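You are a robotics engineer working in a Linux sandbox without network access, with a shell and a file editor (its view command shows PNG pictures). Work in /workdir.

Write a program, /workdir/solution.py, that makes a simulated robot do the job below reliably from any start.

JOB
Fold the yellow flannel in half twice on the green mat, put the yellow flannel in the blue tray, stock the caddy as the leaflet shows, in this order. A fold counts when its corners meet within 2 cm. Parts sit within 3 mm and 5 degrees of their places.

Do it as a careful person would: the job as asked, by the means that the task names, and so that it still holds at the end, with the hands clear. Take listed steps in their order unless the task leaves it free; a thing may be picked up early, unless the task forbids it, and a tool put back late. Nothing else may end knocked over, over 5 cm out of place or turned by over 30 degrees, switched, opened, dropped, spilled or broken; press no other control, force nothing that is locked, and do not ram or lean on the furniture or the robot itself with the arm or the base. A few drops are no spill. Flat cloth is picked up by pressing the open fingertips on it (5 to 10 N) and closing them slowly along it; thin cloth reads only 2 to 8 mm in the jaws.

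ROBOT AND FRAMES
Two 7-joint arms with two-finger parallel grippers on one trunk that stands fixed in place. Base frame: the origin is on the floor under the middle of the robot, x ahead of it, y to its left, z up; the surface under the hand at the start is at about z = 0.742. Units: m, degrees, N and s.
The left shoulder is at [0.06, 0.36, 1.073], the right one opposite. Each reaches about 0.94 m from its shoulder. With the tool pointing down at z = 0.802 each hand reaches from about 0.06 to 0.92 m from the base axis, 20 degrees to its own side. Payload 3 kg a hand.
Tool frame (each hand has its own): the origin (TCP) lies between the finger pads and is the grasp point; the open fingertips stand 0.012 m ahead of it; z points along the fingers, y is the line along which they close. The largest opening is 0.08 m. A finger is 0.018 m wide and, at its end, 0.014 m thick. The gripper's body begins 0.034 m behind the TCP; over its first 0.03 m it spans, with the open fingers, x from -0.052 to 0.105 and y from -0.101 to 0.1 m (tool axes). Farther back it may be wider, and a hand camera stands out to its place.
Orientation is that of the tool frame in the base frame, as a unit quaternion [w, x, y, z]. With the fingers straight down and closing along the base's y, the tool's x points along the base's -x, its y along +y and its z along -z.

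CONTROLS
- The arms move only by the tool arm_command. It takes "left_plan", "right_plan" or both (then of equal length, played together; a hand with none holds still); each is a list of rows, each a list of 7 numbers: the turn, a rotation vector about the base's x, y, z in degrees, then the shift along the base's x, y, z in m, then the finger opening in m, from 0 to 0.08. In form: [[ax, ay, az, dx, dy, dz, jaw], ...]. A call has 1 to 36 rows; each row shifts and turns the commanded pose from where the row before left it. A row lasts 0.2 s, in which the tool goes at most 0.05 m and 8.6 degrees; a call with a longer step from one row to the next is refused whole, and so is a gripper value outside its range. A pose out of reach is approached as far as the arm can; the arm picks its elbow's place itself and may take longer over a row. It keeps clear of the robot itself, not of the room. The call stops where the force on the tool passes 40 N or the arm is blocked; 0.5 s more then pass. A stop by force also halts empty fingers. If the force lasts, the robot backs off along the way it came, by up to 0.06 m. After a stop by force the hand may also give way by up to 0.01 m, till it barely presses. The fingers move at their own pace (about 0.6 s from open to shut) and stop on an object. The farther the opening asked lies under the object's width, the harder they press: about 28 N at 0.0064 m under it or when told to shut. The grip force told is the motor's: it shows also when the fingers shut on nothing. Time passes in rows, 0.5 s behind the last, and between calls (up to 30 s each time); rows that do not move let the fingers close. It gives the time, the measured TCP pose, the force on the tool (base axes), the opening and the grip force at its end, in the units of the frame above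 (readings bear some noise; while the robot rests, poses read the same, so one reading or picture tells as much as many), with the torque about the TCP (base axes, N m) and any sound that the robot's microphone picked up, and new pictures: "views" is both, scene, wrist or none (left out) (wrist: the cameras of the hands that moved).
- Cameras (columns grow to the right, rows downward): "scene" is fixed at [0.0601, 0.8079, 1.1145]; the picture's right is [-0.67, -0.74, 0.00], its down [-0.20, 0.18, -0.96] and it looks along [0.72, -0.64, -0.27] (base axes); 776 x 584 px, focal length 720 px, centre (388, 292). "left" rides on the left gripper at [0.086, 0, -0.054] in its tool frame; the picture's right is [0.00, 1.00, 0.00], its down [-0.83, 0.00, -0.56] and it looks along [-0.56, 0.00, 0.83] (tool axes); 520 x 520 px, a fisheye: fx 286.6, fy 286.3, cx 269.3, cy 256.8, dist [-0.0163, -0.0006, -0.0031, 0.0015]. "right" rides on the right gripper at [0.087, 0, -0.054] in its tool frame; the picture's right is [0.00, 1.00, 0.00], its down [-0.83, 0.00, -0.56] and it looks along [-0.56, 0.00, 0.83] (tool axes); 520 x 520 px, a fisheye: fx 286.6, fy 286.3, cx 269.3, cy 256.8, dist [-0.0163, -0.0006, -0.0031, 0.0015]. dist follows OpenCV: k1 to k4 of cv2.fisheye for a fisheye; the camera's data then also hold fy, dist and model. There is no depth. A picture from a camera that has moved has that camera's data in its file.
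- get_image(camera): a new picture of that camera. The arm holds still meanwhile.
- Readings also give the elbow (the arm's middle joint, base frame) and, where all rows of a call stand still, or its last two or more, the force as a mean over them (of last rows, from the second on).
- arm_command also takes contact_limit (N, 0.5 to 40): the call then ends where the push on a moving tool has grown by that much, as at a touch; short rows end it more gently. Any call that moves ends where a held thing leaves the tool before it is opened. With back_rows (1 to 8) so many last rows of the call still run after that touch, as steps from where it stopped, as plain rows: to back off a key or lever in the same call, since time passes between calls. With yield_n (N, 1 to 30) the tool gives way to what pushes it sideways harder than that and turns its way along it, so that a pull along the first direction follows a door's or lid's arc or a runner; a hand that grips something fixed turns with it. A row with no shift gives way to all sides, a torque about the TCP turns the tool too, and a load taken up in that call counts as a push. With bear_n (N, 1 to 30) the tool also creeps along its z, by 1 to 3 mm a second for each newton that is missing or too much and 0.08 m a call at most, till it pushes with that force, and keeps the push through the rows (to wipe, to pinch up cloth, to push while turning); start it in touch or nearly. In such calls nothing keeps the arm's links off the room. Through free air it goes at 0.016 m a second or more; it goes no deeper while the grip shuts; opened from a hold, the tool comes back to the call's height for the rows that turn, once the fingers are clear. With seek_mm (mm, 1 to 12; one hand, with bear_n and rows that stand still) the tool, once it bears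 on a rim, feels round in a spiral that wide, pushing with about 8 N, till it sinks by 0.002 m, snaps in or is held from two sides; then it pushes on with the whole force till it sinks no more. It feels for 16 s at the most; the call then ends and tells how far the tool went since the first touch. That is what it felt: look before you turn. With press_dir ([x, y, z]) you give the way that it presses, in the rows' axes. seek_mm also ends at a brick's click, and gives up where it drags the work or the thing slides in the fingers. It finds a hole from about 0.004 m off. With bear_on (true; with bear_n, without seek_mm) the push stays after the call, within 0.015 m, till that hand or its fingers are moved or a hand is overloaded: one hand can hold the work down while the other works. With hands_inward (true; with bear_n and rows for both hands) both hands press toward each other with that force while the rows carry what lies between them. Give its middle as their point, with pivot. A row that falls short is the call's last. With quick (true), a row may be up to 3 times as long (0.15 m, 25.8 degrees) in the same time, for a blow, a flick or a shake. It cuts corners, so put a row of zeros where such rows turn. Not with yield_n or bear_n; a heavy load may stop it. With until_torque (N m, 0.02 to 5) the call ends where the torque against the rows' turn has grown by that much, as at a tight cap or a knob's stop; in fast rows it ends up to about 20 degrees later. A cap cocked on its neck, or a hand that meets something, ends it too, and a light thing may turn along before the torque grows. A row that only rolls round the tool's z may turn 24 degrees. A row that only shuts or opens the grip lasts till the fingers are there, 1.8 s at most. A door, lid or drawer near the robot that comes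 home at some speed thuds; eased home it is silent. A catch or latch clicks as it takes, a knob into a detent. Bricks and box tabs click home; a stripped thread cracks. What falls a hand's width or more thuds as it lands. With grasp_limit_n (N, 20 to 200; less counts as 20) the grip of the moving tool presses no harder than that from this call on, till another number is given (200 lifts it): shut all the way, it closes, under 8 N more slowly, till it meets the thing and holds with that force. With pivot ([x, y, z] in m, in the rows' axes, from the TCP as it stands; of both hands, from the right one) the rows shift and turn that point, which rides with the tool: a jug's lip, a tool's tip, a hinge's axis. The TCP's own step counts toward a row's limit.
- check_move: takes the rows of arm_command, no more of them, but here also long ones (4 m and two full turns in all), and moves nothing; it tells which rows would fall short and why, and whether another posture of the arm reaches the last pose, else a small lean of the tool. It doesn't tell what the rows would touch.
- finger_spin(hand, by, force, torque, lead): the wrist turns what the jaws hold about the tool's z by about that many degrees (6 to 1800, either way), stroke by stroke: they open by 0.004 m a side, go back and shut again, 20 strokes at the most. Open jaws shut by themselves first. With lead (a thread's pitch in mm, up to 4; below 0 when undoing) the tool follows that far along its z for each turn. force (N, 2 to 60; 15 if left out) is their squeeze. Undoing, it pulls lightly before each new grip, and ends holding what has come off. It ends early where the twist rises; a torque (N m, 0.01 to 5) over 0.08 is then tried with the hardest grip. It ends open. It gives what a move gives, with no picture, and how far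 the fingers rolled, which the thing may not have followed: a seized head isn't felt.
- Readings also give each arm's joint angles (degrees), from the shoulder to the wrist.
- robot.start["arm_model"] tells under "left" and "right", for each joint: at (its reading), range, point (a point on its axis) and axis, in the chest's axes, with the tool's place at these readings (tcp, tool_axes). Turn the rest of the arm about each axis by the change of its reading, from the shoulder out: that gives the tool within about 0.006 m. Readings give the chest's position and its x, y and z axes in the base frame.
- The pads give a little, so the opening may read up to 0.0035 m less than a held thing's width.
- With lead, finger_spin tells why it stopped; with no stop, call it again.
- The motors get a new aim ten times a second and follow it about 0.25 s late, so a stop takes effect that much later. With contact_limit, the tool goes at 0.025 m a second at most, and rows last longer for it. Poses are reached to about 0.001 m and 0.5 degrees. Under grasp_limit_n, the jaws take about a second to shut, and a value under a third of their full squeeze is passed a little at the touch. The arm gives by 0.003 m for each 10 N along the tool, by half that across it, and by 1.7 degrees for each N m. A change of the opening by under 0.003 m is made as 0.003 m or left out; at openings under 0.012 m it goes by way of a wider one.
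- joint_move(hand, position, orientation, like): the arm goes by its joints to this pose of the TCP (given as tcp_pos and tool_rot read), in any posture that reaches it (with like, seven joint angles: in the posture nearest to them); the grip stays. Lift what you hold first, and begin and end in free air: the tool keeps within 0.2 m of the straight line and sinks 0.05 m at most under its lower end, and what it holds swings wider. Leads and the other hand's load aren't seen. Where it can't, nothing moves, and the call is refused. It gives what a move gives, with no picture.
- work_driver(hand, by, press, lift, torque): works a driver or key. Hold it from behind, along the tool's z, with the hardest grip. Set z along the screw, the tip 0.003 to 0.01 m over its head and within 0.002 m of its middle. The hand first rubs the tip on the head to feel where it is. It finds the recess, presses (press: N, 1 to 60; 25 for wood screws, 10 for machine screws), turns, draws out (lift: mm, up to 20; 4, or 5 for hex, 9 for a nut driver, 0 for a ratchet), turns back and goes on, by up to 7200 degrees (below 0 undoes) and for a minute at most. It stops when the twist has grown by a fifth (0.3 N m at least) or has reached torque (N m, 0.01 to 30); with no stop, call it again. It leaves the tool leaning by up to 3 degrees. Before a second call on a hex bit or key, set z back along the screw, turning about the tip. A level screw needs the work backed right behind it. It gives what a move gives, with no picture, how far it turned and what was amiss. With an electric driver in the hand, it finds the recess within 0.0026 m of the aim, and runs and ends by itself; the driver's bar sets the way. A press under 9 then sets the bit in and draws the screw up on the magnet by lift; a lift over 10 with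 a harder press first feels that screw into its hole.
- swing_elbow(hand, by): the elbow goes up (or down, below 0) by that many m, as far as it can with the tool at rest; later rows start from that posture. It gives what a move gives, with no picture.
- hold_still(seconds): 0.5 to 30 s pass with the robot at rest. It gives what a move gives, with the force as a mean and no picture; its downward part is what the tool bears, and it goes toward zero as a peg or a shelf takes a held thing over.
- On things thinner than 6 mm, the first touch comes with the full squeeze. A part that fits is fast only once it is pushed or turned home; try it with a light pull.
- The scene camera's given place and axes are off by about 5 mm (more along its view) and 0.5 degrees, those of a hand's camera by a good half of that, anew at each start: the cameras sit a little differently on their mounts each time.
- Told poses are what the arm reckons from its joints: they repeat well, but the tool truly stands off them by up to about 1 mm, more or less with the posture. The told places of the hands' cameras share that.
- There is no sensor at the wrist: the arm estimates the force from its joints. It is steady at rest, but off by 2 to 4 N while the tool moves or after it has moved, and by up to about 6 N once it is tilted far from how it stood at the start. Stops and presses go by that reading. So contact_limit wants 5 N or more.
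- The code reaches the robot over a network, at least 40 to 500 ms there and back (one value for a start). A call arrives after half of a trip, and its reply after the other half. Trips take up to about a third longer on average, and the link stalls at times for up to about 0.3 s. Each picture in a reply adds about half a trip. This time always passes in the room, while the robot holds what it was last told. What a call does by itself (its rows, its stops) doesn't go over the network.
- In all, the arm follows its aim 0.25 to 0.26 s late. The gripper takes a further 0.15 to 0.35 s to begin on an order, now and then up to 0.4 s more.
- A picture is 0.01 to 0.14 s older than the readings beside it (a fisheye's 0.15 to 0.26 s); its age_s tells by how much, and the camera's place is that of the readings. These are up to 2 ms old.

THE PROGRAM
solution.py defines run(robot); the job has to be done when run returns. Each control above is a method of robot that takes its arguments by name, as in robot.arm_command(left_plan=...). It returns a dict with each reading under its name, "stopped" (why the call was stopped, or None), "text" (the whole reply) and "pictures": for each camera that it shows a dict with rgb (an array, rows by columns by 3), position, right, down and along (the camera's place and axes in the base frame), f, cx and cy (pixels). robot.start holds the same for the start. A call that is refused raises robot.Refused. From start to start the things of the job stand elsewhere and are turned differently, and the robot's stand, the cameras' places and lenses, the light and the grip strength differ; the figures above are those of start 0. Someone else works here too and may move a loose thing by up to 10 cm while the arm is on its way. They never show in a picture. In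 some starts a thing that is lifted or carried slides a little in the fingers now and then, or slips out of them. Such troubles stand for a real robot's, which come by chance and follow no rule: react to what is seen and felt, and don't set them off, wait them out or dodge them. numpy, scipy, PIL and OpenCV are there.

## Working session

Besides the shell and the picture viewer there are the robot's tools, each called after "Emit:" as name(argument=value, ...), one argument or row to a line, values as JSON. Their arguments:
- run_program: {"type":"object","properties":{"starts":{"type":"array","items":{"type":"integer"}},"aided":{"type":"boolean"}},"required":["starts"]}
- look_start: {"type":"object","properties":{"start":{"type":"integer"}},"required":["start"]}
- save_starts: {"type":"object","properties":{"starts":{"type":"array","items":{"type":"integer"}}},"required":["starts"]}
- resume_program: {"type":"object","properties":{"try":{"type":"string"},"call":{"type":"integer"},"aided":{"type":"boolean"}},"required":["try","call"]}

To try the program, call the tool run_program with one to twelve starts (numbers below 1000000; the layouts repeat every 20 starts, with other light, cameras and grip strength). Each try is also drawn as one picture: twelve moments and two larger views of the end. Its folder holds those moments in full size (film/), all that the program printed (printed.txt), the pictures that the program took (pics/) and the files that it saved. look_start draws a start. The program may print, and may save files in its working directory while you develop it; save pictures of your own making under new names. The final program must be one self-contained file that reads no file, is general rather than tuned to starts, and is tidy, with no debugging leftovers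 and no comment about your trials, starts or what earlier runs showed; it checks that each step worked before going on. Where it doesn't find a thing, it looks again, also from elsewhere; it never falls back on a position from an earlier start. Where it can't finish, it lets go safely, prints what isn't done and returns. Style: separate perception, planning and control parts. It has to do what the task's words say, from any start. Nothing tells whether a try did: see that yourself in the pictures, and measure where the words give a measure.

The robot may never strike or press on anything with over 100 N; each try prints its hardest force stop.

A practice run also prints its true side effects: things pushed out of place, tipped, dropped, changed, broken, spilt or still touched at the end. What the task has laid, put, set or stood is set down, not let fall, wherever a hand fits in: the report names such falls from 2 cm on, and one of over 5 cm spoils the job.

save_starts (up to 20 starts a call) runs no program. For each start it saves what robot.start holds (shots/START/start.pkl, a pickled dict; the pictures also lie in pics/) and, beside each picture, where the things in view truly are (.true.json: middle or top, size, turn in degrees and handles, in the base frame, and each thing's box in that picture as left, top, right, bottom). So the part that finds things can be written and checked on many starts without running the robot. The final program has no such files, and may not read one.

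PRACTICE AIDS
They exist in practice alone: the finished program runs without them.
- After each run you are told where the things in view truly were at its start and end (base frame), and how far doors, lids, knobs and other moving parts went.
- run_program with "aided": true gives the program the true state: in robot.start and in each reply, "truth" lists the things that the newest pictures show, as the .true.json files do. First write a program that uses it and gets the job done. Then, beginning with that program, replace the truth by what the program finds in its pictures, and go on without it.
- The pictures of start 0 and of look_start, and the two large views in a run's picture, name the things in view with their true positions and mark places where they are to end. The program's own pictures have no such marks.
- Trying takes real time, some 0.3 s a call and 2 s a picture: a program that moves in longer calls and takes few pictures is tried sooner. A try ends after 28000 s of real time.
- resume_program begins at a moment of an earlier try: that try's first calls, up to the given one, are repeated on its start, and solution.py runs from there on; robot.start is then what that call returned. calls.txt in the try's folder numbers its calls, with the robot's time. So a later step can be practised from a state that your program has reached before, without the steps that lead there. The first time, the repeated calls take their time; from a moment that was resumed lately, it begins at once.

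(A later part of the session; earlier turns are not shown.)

```bash
cd /workdir; cat src/e_cloth.py
```

```text
# ======================================================================================
# Planning: grips on the flannel
# ======================================================================================

PINCH_JAW, PINCH_FORCE = 0.039, 9.0
CLOTH_WIDTH = 0.0008        # shut jaws that read more than this hold cloth
EDGE_INSET, SIDE_INSET = 0.011, 0.02    # where the outer fingertip stands from a corner's two edges
INWARD_YAW = {"left": -90.0, "right": 90.0}     # fingers closing along x, cameras on the outside


def pinch_pose(hand, spot, yaw, layers=1, least_tilt=0):
    """The pose with both fingertips on the cloth at spot, tipped about their line if reach asks for it, or None."""
    way = heading(yaw) * (1 if least_tilt or abs(wrap(yaw - bearing(hand, spot))) < 90 else -1)
    for tilt in range(least_tilt, 29, 2):
        sin, cos = np.sin(np.radians(tilt)), np.cos(np.radians(tilt))
        ahead = TIP_AHEAD * sin - (FINGER_HALF_WIDTH - 0.003) * cos * min(tilt / 6, 1)
        height = TIP_AHEAD * cos + (FINGER_HALF_WIDTH - 0.003) * sin
        pose = Pose(at(spot - ahead * way, MAT_Z + 0.002 * layers + height), yaw, tilt * way)
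        if stretch(hand, pose) < EASY_STRETCH + 0.004:
            break
    return pose if stretch(hand, pose) < FULL_STRETCH else None


def required(pose):
    if pose is None:
        raise Trouble("the flannel is out of reach")
    return pose


def yaws_about(yaw, spread=45):
    return [yaw + turn for turn in sorted(range(-spread, spread + 1, 15), key=abs)]


def nearest_pinch(hand, flannel, target, yaws, jaw, least_tilt=0):
    """The pinch nearest to target that has both fingertips on the cloth, or None; earlier yaws are preferred."""
    offsets = 0.002 * np.moveaxis(np.mgrid[-35:36, -35:36], 0, -1).reshape(-1, 2)
    spots, best = target + offsets, (np.inf, None)
    for rank, yaw in enumerate(yaws):
        span = (jaw / 2 + 0.004) * left_of(heading(yaw))
        room = np.min([flannel.inside_by(spots + share * span) for share in (-1, 0, 1)], axis=0)
        cost = np.linalg.norm(offsets, axis=1) + 10 * np.maximum(0.008 - room, 0) + 0.001 * rank
        pose = pinch_pose(hand, spots[np.argmin(cost)], yaw, 1, least_tilt)
        if pose is not None and cost.min() < best[0]:
            best = cost.min(), pose
    return best[1]


def edge_pinch(hand, flannel, direction, jaw):
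    """The pinch that raises a ridge along an edge of the clean corner that stands out this way, or None."""
    corner = flannel.outer_corner(direction)
    if corner is None:
        return None
    along, inward = (corner.ahead, corner.back) if hand == "left" else (corner.back, corner.ahead)
    turn = wrap(angle_of(along) - INWARD_YAW[hand])
    spot = corner.tip + SIDE_INSET * along + (EDGE_INSET + jaw / 2) * inward
    return pinch_pose(hand, spot, INWARD_YAW[hand] + turn) if abs(turn) < 70 else None


def trailing_corner_pinches(flannel, jaw):
    """Right-hand pinches at the corner nearest to the robot; the later ones lean away from the left arm."""
    tip = flannel.farthest(unit([-1, -0.1]))
    return [edge_pinch("right", flannel, [-1, -0.1], jaw), nearest_pinch("right", flannel, tip, yaws_about(45, 30), jaw),
            nearest_pinch("right", flannel, tip, [60, 75], jaw, 14), nearest_pinch("right", flannel, tip, [75, 90], jaw, 24)]


def crease_pinches(flannel, sheet):
    """Pinches at both ends of the open sheet's middle line."""
    pinches = {}
    for hand, way in (("left", 1), ("right", -1)):
        outward = way * heading(sheet.yaw + 90)
        spot = sheet.middle + (flannel.reach(sheet.middle, outward) - 0.013) * outward
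        pinches[hand] = required(pinch_pose(hand, spot, INWARD_YAW[hand] + sheet.yaw))
    return pinches


def abreast(centre, line, span, yaws, leans):
    """Poses for both hands, span apart along a level line from left to right, leaning alike as far as reach asks."""
    places = {hand: centre + at(way * span / 2 * line, 0) for hand, way in (("left", -1), ("right", 1))}
    tight = max(HANDS, key=lambda hand: stretch(hand, Pose(places[hand], yaws[hand], leans[hand])))
    away = heading(bearing(tight, places[tight]))
    for tilt in range(0, 41, 2):
        poses = {hand: Pose(places[hand], yaws[hand], leans[hand] + tilt * away) for hand in HANDS}
        if all(stretch(hand, pose) < EASY_STRETCH + 0.004 for hand, pose in poses.items()):
            break
    return poses


def quarter_turn(start, goal, span, leans):
    """Paths that lift hands standing one behind the other, leaning apart, and bring them side by side."""
    steps = []
    for share, height, turn in ((0, 0.06, 8), (0.15, 0.125, 30), (0.5, 0.19, 62), (1, 0.19, 90)):
        line = heading(-turn)
        own = {hand: lean * min(1, (90 - turn) / 60) * line for hand, lean in zip(HANDS, leans)}
        steps.append(abreast(at(start + share * (goal - start), MAT_Z + height), line, span,
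                             dict(left=-turn, right=180 - turn), own))
    return {hand: [step[hand] for step in steps] for hand in HANDS}


def way_into_tray(tray, corner):
    """The right hand's path from the folded flannel's closed corner: a run-up, so that this corner leads
    and no edge meets the rim flat on, then over the rim and round into the tray's far corner."""
    stations = [(-0.025, 0.17, 0.025, -90), (-0.02, 0.135, 0.052, -90), (-0.01, 0.05, 0.052, -90), (0.0, -0.01, 0.05, -85),
                (0.032, -0.06, 0.045, -65), (0.059, -0.075, 0.035, -50), (0.054, -0.07, 0.022, -50)]
    start = tray.local(corner)[1]
    if start > 0.24:
        stations.insert(0, (-0.025, start - 0.06, 0.02, -75))
    stations = [station for station in stations[:-2] if station[1] < start - 0.02] + stations[-2:]
    return [reaching("right", at(tray.place(along, across), MAT_Z + height), tray.yaw + yaw)
            for along, across, height, yaw in stations]


# ======================================================================================
# Control: the flannel
# ======================================================================================

class Folder:
    """Opens the flannel out, folds it and lays it in the tray.

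    Cloth that is let down on the mat tucks its corners under. So whatever is laid first hangs
    before the bench and is then drawn over the bench's edge. Places are given as ahead of
    the mat's near edge, aside of the lane along which the flannel is laid, and height.
    """

    def __init__(self, arms, mat):
        self.arms, self.mat = arms, mat
        self.near = mat.middle[0] - mat.size[0] / 2
        shoulder_x, shoulder_y, _ = SHOULDER["left"]
        self.lane = max(mat.middle[1] - 0.035, shoulder_y - 0.135 - np.sqrt(0.85 ** 2 - (self.near + 0.235 - shoulder_x) ** 2))
        self.far = min(0.265, shoulder_x - self.near + np.sqrt(0.85 ** 2 - (shoulder_y - 0.135 - self.lane) ** 2))
        self.misses = 0

    def spot(self, ahead, aside, height):
        return np.array([self.near + ahead, self.lane + aside, MAT_Z + height])

    def hover(self, hand, ahead, aside, height, yaw=0.0):
        return reaching(hand, self.spot(ahead, aside, height), yaw)

    def see(self, hand):
        return Flannel(self.arms.look(hand), self.mat.middle)

    def withdraw(self, hand):
        """The path that takes a hand up from the bench and out to its side."""
        pose = self.arms.pose(hand)
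        return [pose.raised(max(MAT_Z + 0.14 - pose.pos[2], 0)), self.hover(hand, -0.03, 0.36 if hand == "left" else -0.36, 0.26)]

    def survey(self, ahead=0.11, aside=0.0, height=0.26):
        """Take both empty hands away and look at the flannel from above, or from farther round if it does not show."""
        arms = self.arms
        arms.jaw.update(dict.fromkeys(HANDS, JAW_MAX))
        arms.move(left=self.withdraw("left"), right=[self.withdraw("right")[0], self.hover("right", ahead, aside, height)])
        for other in (-0.25, 0.1):
            try:
                return self.see("right")
            except Trouble:
                arms.move(right=self.hover("right", 0.08, other, 0.34))
        return self.see("right")

    # ---- pinching

    def holds(self, hand):
        return self.arms.jaw[hand] == 0 and self.arms.width(hand) > CLOTH_WIDTH

    @property
    def jaw(self):
        """The opening for pinches that need not be exact; it changes after each miss."""
        return PINCH_JAW + 0.006 * (self.misses % 3)

    def touch_down(self, poses, jaw, force, thick=0.003):
        """Set the open fingertips on the cloth."""
        self.arms.jaw.update(dict.fromkeys(poses, jaw))
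        self.arms.move(**{hand: [pose.raised(0.07), pose.raised(thick + 0.01), pose.raised(thick)] for hand, pose in poses.items()})
        self.arms.press(poses, force, 6)

    def level(self, poses, jaw):
        """Roll the pressing hands until both fingertips bear a share of the load."""
        for _ in range(3):
            turns = {}
            for hand, pose in poses.items():
                axis = at(heading(pose.yaw), 0)
                share = self.arms.torque(hand) @ axis / (PINCH_FORCE * (jaw / 2 + 0.007))
                turns[hand] = 1.2 * np.sign(share) * axis * (abs(share) > 0.7)
            if not any(turn.any() for turn in turns.values()):
                return
            self.arms.play({hand: [[*turn / 2, 0, 0, 0, jaw]] * 2 + [[0] * 6 + [jaw]] * 3 for hand, turn in turns.items()},
                           bear_n=PINCH_FORCE, press_dir=DOWN)

    def closing_rows(self, hand, yaw):
        """Rows that shut the fingers slowly; the hand stirs a little, as a row at rest would wait for them."""
        gap = max(self.arms.width(hand), 0.0)
        return [[0, 0, 0, *((-1) ** k * 0.0012 * heading(yaw)), 0, width]
                for k, width in enumerate([*np.linspace(gap, min(gap, 0.011), 7)[1:], 0, 0])]

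    def pinch(self, poses, jaw=PINCH_JAW, thick=0.003):
        """Press the open fingertips on the cloth, close them slowly and ease off; says whether all hands hold it."""
        arms = self.arms
        self.touch_down(poses, jaw, PINCH_FORCE, thick)
        self.level(poses, jaw)
        for _ in range(3):
            rows = {hand: self.closing_rows(hand, pose.yaw) for hand, pose in poses.items()}
            if not arms.play(rows, bear_n=PINCH_FORCE, press_dir=DOWN):
                break
            arms.jaw.update({hand: max(arms.width(hand), 0.0) for hand in poses})
            arms.press(poses, PINCH_FORCE, 4)
        arms.play({hand: [[0, 0, 0, 0, 0, 0.001, 0]] * 4 + [[0, 0, 0, 0, 0, 0.003, 0]] * 3 for hand in poses})
        held = all(self.holds(hand) for hand in poses)
        self.misses += not held
        note("pinch", held) if not held else None
        return held

    def let_go(self, *hands):
        self.arms.grip(**dict.fromkeys(hands, 0.05))
        self.arms.move(speed=0.15, **{hand: self.arms.pose(hand).raised(0.06) for hand in hands})

    def take(self, hand, lookout, choose, thick=0.003):
        """Look from lookout and make the first possible one of the pinches that choose(flannel) plans."""
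        for _ in range(4):
            self.arms.jaw[hand] = JAW_MAX
            self.arms.move(**{hand: lookout})
            choices = ({hand: [pose.raised(0.07), pose]} for pose in choose(self.see(hand)) if pose is not None)
            if self.pinch({hand: self.arms.first_possible(choices)[hand][-1]}, self.jaw, thick):
                return
            self.let_go(hand)
        raise Trouble(f"the {hand} hand gets no hold of the flannel")

    # ---- carrying

    def span(self):
        return float(np.linalg.norm(self.arms.pose("left").pos - self.arms.pose("right").pos))

    def carry(self, stations, span, yaws=INWARD_YAW, speed=0.15):
        """Move both hands, span apart, through (ahead, aside, height) stations."""
        self.arms.move(speed=speed, **{hand: [self.hover(hand, ahead, aside + way * span / 2, height, yaws[hand])
                                              for ahead, aside, height in stations]
                                       for hand, way in (("left", 1), ("right", -1))})
        if not all(self.holds(hand) for hand in HANDS):
            raise Trouble("the flannel slipped out of a hand")

    def hang_and_lay(self, span, first=0.0, last=0.0, yaws=INWARD_YAW):
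        """Let the flannel hang from both hands and draw it out flat on the mat, from one aside to another."""
        self.carry([(0.05, first, 0.2), (-0.05, first, 0.3)], span, yaws, 0.2)
        self.carry([(-0.05, first, 0.21), (0.1, (first + last) / 2, 0.19),
                    (self.far - 0.015, last, 0.115 + (0.265 - self.far) / 2), (self.far, last, 0.055)], span, yaws)

    def put_down(self):
        """Let go of whatever the hands still hold, low over the mat."""
        arms = self.arms
        holding = [hand for hand in HANDS if self.holds(hand)]
        for hand in HANDS:
            if hand not in holding:
                arms.grip(**{hand: 0.05})
                arms.head_for(**{hand: self.withdraw(hand)})
        if not holding:
            return
        middle = np.mean([arms.pose(hand).pos for hand in holding], axis=0)
        if middle[2] > MAT_Z + 0.075 or middle[0] < self.near:
            shift = (self.spot(0.22, 0.0, 0.0) - middle)[:2]
            arms.head_for(speed=0.15, **{hand: [
                reaching(hand, at(arms.pose(hand).pos[:2] + share * shift, MAT_Z + height), arms.pose(hand).yaw)
                for share, height in ((0.3, 0.26), (0.7, 0.2), (1, 0.06))] for hand in holding})
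        arms.grip(**dict.fromkeys(holding, 0.05))

    # ---- opening out

    def lay_from_heap(self, flannel):
        """Find two neighbouring corners of a heap, as the lowest points of the hanging cloth, and lay it out by them."""
        arms = self.arms
        on_mat = self.mat.outside_by(flannel.middle) < 0
        self.take("right", reaching("right", at(flannel.middle - (0.06, 0), MAT_Z + 0.24)), thick=0.01, choose=lambda seen: [
            nearest_pinch("right", seen, seen.farthest(unit([-0.3, -1])) if on_mat else seen.middle, yaws_about(15), self.jaw),
            nearest_pinch("right", seen, seen.farthest(unit([-1, 0])), yaws_about(0), self.jaw)])
        yaw = bearing("right", self.spot(0.13, 0, 0))
        shift = max(0.0, -0.075 - self.lane)
        arms.move(right=[eased("right", arms.pose("right").raised(0.1 if on_mat else 0.25)),
                         self.hover("right", 0.13, min(0.11 + shift, 0.17), 0.47, yaw)])
        arms.move(speed=0.17, right=[self.hover("right", 0.13, aside + shift, height, yaw)
                                     for aside, height in ((-0.07, 0.29), (-0.25, 0.13), (-0.30, 0.12))])
        self.take("left", self.hover("left", 0.17, 0.05 + shift, 0.22), thick=0.005, choose=lambda seen: [
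            nearest_pinch("left", seen, seen.farthest([0, 1]), yaws_about(-30, 30), self.jaw)])
        span = self.span()
        note("diagonal", span)
        self.hang_and_lay(span, 0.08 - span / 2, 0.14 - span / 2, dict(left=-85.0, right=0.0))
        self.let_go("right")
        self.take("right", self.hover("right", 0.07, -0.07, 0.22), lambda seen: trailing_corner_pinches(seen, self.jaw))
        note("side", self.span())
        self.hang_and_lay(np.clip(self.span() - 0.015, 0.2, 0.26))
        self.let_go(*HANDS)

    def lay_again(self, flannel):
        """Take the two near corners of a roughly open flannel and lay it out anew by them."""
        poses, clean = {}, True
        for hand, way in (("left", 0.8), ("right", -0.8)):
            poses[hand] = edge_pinch(hand, flannel, [-1, way], self.jaw)
            if poses[hand] is None:
                tip, clean = flannel.farthest(unit([-1, way])), False
                poses[hand] = required(nearest_pinch(hand, flannel, tip, yaws_about(INWARD_YAW[hand], 30), self.jaw))
        if poses["left"].pos[1] - poses["right"].pos[1] < 0.14:
            return self.lay_from_heap(flannel)
        if not self.pinch(poses, self.jaw):
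            raise Trouble("a pinch came up empty")
        note("pair", clean, self.span())
        self.hang_and_lay(FLANNEL_SIDE - 2 * SIDE_INSET - 0.01 if clean else min(self.span() + 0.02, 0.25))
        self.let_go(*HANDS)

    def open_out(self):
        """Lay the flannel out until it lies open; returns it with its square."""
        in_a_row = 0
        for _ in range(PASSES):
            flannel = self.survey()
            sheet = flannel.spread_sheet()
            note("open", flannel.area / FLANNEL_SIDE ** 2)
            if sheet is not None:
                return flannel, sheet
            in_a_row = in_a_row + 1 if flannel.area > 0.54 * FLANNEL_SIDE ** 2 and in_a_row < 4 else 0
            try:
                self.lay_again(flannel) if in_a_row else self.lay_from_heap(flannel)
            except Trouble as trouble:
                note("trouble", trouble)
                self.put_down()
        raise Trouble("the flannel does not come open")

    # ---- folding

    def lay_folded(self, span, aside, last_height):
        """Draw the halves that hang before the bench on to the mat; the opened fingers stroke the crease flat."""
        arms = self.arms
        self.carry([(-0.04, aside, 0.115), (0.07, aside, 0.09), (0.155, aside, last_height + 0.008), (0.17, aside, last_height)],
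                   span, speed=0.12)
        arms.grip(**dict.fromkeys(HANDS, 0.02))
        arms.move(speed=0.1, **{hand: [eased(hand, arms.pose(hand).shifted(step)) for step in ([0.035, 0, 0], [0.04, 0, 0.05])]
                                for hand in HANDS})

    def fold_first(self, flannel, sheet):
        """Lift the sheet by its middle line, so that both halves hang together, and lay them down."""
        if not self.pinch(crease_pinches(flannel, sheet)):
            raise Trouble("a pinch came up empty")
        span = self.span() - 0.002
        self.carry([(0.14, 0, 0.1), (0.05, 0, 0.19), (-0.04, 0, 0.19)], span)
        self.lay_folded(span, 0.0, 0.02)
        note("STAGE first")
        flannel = self.survey(0.1, 0, 0.2)
        if not flannel.is_folded(1):
            raise Trouble("the first fold's corners do not meet")
        return flannel

    def take_open_edge(self, edge, yaw):
        """Pinch both layers at a place on the strip's open edge with the left hand.

        A pinch takes only the layer that the fingertips touch. So the upper one is pushed back a little,
        and the fingers lean so that just their rims bear on the lower one, which lifts the other in.
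        """
        arms, inward = self.arms, heading(yaw)
        for start, push in ((0.012, 0.014), (0.018, 0.009), (0.02, 0.009)):
            self.touch_down({"left": required(pinch_pose("left", edge + start * inward, yaw, 2))}, PINCH_JAW, 5)
            arms.play({"left": [[0, 0, 0, *(push / 4 * inward), 0, PINCH_JAW]] * 4}, bear_n=5, press_dir=DOWN)
            arms.move(speed=0.1, left=arms.pose("left").raised(0.04))
            edge = edge - self.see("left").reach(edge, -inward, 0.025) * inward
            if self.pinch({"left": required(pinch_pose("left", edge + 0.0035 * inward, yaw, 1, 24))}):
                arms.move(speed=0.1, left=arms.pose("left").raised(0.005))
                if mat_shows(arms.look("left"), edge + 0.005 * inward):
                    return
            self.let_go("left")
        raise Trouble("the left hand gets no hold of the strip's lower layer")

    def fold_second(self, flannel):
        """Lift the strip by its middle line, turn it side-on and lay its halves down together."""
        arms, strip = self.arms, flannel.box()
        ahead = heading(strip.yaw)
        edge = strip.middle - flannel.reach(strip.middle, -ahead) * ahead
        crease = strip.middle + (flannel.reach(strip.middle, ahead) - 0.009) * ahead
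        arms.move(right=Pose(at(crease - [0.06, 0.24], MAT_Z + 0.17), 180), left=Pose(at(edge + [0, 0.2], MAT_Z + 0.17)))
        self.take_open_edge(edge, strip.yaw)
        for inset in (0, 0.003, -0.002):
            if self.pinch({"right": required(pinch_pose("right", crease - inset * ahead, strip.yaw + 180, 2))}, thick=0.004):
                break
            self.let_go("right")
        else:
            raise Trouble("the right hand gets no hold of the strip's crease")
        span, aside = self.span() + 0.002, self.mat.middle[1] + 0.025 - self.lane
        start, goal = (arms.pose("left").pos + arms.pose("right").pos)[:2] / 2, self.spot(-0.04, aside, 0)[:2]
        arms.move(speed=0.14, **arms.first_possible(quarter_turn(start, goal, span, leans) for leans in (
            (25, -6), (28, 0), (22, -12), (30, -10), (18, -16))))
        self.lay_folded(span, aside, 0.029)
        note("STAGE second")
        flannel = self.survey(0.08, aside, 0.16)
        if not flannel.is_folded(2):
            raise Trouble("the second fold's corners do not meet")
        return flannel

    # ---- into the tray

    def squeeze_corner(self, tip, outward):
        """Take the folded flannel's closed corner, where all layers join, between the right hand's fingers."""
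        arms = self.arms
        pose = required(pinch_pose("right", tip - 0.017 * outward, angle_of(outward), 0))
        self.touch_down({"right": pose}, 0.064, 5)
        arms.play({"right": [[0, 0, 0, 0, 0, 0.0005, 0.064]] * 2})
        for _ in range(3):
            if not arms.play({"right": self.closing_rows("right", pose.yaw) + [[0] * 7]}):
                break
        arms.move(speed=0.05, right=arms.pose("right").raised(0.008))

    def see_tray(self):
        for ahead, aside, height in ((-0.02, -0.31, 0.2), (-0.08, -0.3, 0.33), (-0.1, -0.4, 0.33)):
            self.arms.move(right=[self.withdraw("right")[0], reaching("right", at(self.mat.place(ahead, aside), MAT_Z + height))])
            view = self.arms.look("right")
            tray = find_tray(view)
            if tray is not None:
                return tray, Flannel(view, self.mat.middle)
        raise Trouble("the tray is not in view")

    def lay_in_tray(self):
        """Draw the folded flannel into the tray, closed corner first."""
        arms, leading = self.arms, -45.0
        tray, flannel = self.see_tray()
        for _ in range(3):
            arms.move(right=reaching("right", at(flannel.middle - (0.03, 0), MAT_Z + 0.16)))
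            flannel = self.see("right")
            square = flannel.box()
            leading += wrap(square.yaw + 45 - leading, 90)
            tip = flannel.farthest(heading(leading))
            self.squeeze_corner(tip, heading(leading))
            if self.holds("right"):
                arms.head_for(speed=0.1, right=way_into_tray(tray, tip))
                leading = -65.0
            arms.grip(right=0.03)
            arms.jaw["right"] = 0.05
            note("STAGE tray")
            tray, flannel = self.see_tray()
            if not flannel.is_folded(2, slack=0.008):
                break
            if flannel.lies_in(tray):
                return
        raise Trouble("the flannel does not lie folded in the tray")

    def fold_and_stow(self):
        """The flannel's whole job; whatever goes wrong, it starts again from laying the flannel out."""
        for left_over in reversed(range(ROUNDS)):
            try:
                self.fold_second(self.fold_first(*self.open_out()))
                return self.lay_in_tray()
            except Trouble as trouble:
                note("redo", trouble)
                self.put_down()
                if not left_over:
                    raise


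PASSES, ROUNDS = 6, 1
```

```bash
cd /workdir; cat ds.py; cat sm.py; cat lg.sh; cat mont.py; cat t_p.py; ls runs | tail -30; cat runs/058_start0/sol_used.py | tail -5; ls runs/058_start0 | head -80
```

```text
"""The caddy data set."""
import harness, glob, os, pickle, numpy as np, cv2
from cam import loadpic
from mont import mont, save
from scipy.spatial.transform import Rotation as R
m=harness.load(); m.note=lambda *a:None
STARTS=[0,3,5,7,8,9,11,12,13,14,17,18]
def cal(d):
    c=d+'/cal2.pkl'
    if not os.path.exists(c):
        views={h:[m.View(loadpic(f)) for f in np.array(sorted(glob.glob(f'{d}/c0*_{h}.png')))[[0,1,3] if '047' in d else [0,1,2]]] for h in m.HANDS}
        mounts,mat=m.calibrate(views,m.find_mat(views['right'][0])); pickle.dump((mounts,mat.middle,mat.yaw),open(c,'wb'))
    mo,c,y=pickle.load(open(c,'rb')); return mo,m.Rectangle(c,m.MAT_SIZE,y)
def view(d,n):
    f=glob.glob(f'{d}/c{n:03d}_*.png')[0]; h=f.split('_')[-1][:-4]; p=loadpic(f); v=m.View(p).remounted(cal(d)[0][h])
    q=p['pose'][h+'_tool_rot']; pose=m.Pose.from_rotation(p['pose'][h+'_tcp_pos'],R.from_quat([*q[1:],q[0]]),0)
    [v.cover(pose.pos+x.corners@pose.axes.T) for x in m.fingers_at(round(p['pose'][h+'_gripper_width'],3),0.0015).solids]; v.truth=p['truth']; v.pose=pose; return v
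S={p.name:p for p in m.PARTS}
NAMES={'polish bottle':'bottle','large felt bob':'orange bob','small felt bob':'grey bob'}
def truth(v):
    out={}
    for t in v.truth:
        if t['name'] in NAMES: sh=S[NAMES[t['name']]]
        elif t['name']=='compound bar':
            l,a,b=m.colour_ratios(v.sample(np.array([[*t['centre'][:2],0.79]]))[0]); sh=S[('red' if a>0.4 else 'blue' if b>0.25 else 'white')+' bar']
        elif t['name']=='polishing caddy': sh=m.CADDY
        else: continue
        out[sh.name]=m.Body.standing(sh,[*t['centre'][:2],t['foot_top_z'][0] if sh is not m.CADDY else t['centre'][2]-0.016],t['yaw'])
    return out
def overlay(v,bodies,k=2,others=(),box=None):
    i=cv2.resize(v.rgb,None,fx=k,fy=k,interpolation=cv2.INTER_CUBIC)
    for b in bodies:
        pl,_=b.edges_seen(v,[o for o in list(others)+list(bodies) if o is not b])
        for p in v.project(b.world(pl)): cv2.circle(i,tuple(int(round(x*4)) for x in (p+0.5)*k-0.5),3,(255,0,255),-1,cv2.LINE_AA,2)
    if box is not None:
        u,w=(v.project(box[0])*k).astype(int); h=box[1]*k; i=np.pad(i,((h,h),(h,h),(0,0)))[w:w+2*h,u:u+2*h]
    return i
"""Compact summary of a batch: notes, stops and corner states."""
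import sys,glob,re,numpy as np,ast
pat=sys.argv[2] if len(sys.argv)>2 else '.'
for d in sorted(glob.glob(f'runs/{sys.argv[1]}*')):
    out=[]; stage=''
    for l in open(d+'/log.txt'):
        l=l.strip()
        if l.startswith('['):
            n=l[1:l.index(']')]
            if 'STOP' in l: out.append(f"[{n} {l.split()[1]} {l[l.index('STOP'):][:48]}]")
            c=re.search(r'(\[\[.*\]\]) ([0-9.]+)',l)
            if c and stage:
                C=np.array(ast.literal_eval(c.group(1))); D=np.linalg.norm(C[:,None]-C,axis=2)
                if stage=='first':
                    o=np.argsort(C[:,1]); out.append(f'#{n} '+' '.join(str(np.round((C[a]-C[b])*1000).astype(int).tolist()) for a,b in(o[:2],o[2:])))
                else: out.append(f'#{n} {int(D.max()*1000)}mm '+str(np.round((C-C.mean(0))*1000).astype(int).tolist()).replace(' ',''))
                stage=''
        elif l.startswith('STAGE'): stage=l.split()[1]; out.append(stage.upper())
        elif re.match(r'(share|mat |tray |File|Traceback|[~^]|self\.|try|m\.|arms|aside|raise|return|sol\.|folder)',l): pass
        else: out.append(re.sub(r'(\d\.\d{3})\d+',r'\1',l)[:70])
    print(d[9:],'|',' | '.join(o for o in out if re.search(pat,o)))
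#!/bin/bash
cut -c1-${2:-250} /workdir/runs/$1*/log.txt | sed -E "s/, 'press_dir.*\]\}/}/; s/ r=[0-9]+//; s/\{'camera': (.*)\}/\1/; s/, /,/g"
import sys, pickle, numpy as np, cv2
from PIL import Image
def mont(ims, cols, scale=1.0):
    ims=[cv2.resize(i,None,fx=scale,fy=scale,interpolation=cv2.INTER_AREA if scale<1 else cv2.INTER_CUBIC) for i in ims]
    h=max(i.shape[0] for i in ims); w=max(i.shape[1] for i in ims)
    rows=(len(ims)+cols-1)//cols
    o=np.zeros((rows*h,cols*w,3),np.uint8)
    for k,i in enumerate(ims):
        if i.ndim==2: i=np.dstack([i]*3)
        o[(k//cols)*h:(k//cols)*h+i.shape[0],(k%cols)*w:(k%cols)*w+i.shape[1]]=i
    return o
def load(s): return pickle.load(open(f'/workdir/shots/{s}/start.pkl','rb'))
def save(n,a): Image.fromarray(a).save(n)
if __name__=='__main__':
    for g in range(0,20,6):
        ims=[]
        for s in range(g,min(20,g+6)):
            i=load(s)['pictures']['scene']['rgb'][130:].copy(); cv2.putText(i,str(s),(10,30),0,1,(255,0,0),2); ims.append(i)
        save(f'v/scene{g}.png',mont(ims,2))
from ds import *
import time,sys
from multiprocessing import Pool
def one(s):
    d=f'runs/047_start{s}'; V=[view(d,n) for n in (28,31)]; T=truth(V[0]); B=m.Bench(cal(d)[1]); out=[]; t=time.time(); sc={}
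    m.note=lambda *a: sc.__setitem__(a[1],a[2])
    B.survey(V,(m.CADDY,)+m.PARTS)
    for sh in (m.CADDY,)+m.PARTS:
        b=B.bodies.get(sh); tr=T.get(sh.name)
        out.append(f"{sh.name[:4]} {sc[sh.name]:.2f} "+('NONE' if b is None else '?' if tr is None else f"{np.linalg.norm(b.middle-tr.middle)*1000:.1f}"+('' if sh.is_round and sh is not m.CADDY else f" {m.wrap(b.yaw-tr.yaw,360 if sh is m.CADDY else 180):.1f}")+(f' T{b.tilt:.0f}' if b.tilt>2 else '')))
    pl,g=B.leaflet; i=np.clip(pl.image,0,255).astype(np.uint8); i[g<-0.099]//=2
    return f'{s} {time.time()-t:.0f}s '+' | '.join(out), i[::-1,::-1]
if __name__=='__main__':
    cv2.setNumThreads(1); r=Pool(2).map(one,STARTS)
    for x in r: print(x[0])
    save('v/a.png',mont([x[1] for x in r],3))
049_start4
049_start6
049_start8
049_start9
050_start16
051_start16
052_start16
053_start16
054_start16
055_start16
056_start16
057_start0
057_start10
057_start12
057_start14
057_start15
057_start17
057_start18
057_start2
057_start5
057_start6
057_start7
057_start9
058_start0
058_start14
058_start7
058_start9
059_start13
059_start3
059_start9
def run(robot):
    arms = Arms(robot)
    mat, tray = locate_mat(arms)
    note("mat", mat.middle, mat.yaw, tray.middle, tray.size)
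    Folder(arms, mat).fold_and_stow()
c003_right.json
c003_right.png
c006_right.json
c006_right.png
c009_right.json
c009_right.png
c012_left.json
c012_left.png
c015_left.json
c015_left.png
c018_left.json
c018_left.png
c021_left.json
c021_left.png
c024_left.json
c024_left.png
c027_left.json
c027_left.png
c031_left.json
c031_left.png
c034_left.json
c034_left.png
c037_left.json
c037_left.png
c040_left.json
c040_left.png
c044_left.json
c044_left.png
c047_left.json
c047_left.png
c051_left.json
c051_left.png
c054_left.json
c054_left.png
c057_left.json
c057_left.png
c060_left.json
c060_left.png
c064_left.json
c064_left.png
c067_left.json
c067_left.png
c071_left.json
c071_left.png
c074_left.json
c074_left.png
c077_left.json
c077_left.png
c080_left.json
c080_left.png
c084_left.json
c084_left.png
calls.txt
film
film.png
log.txt
pics
printed.txt
sol_used.py
solution.py
```

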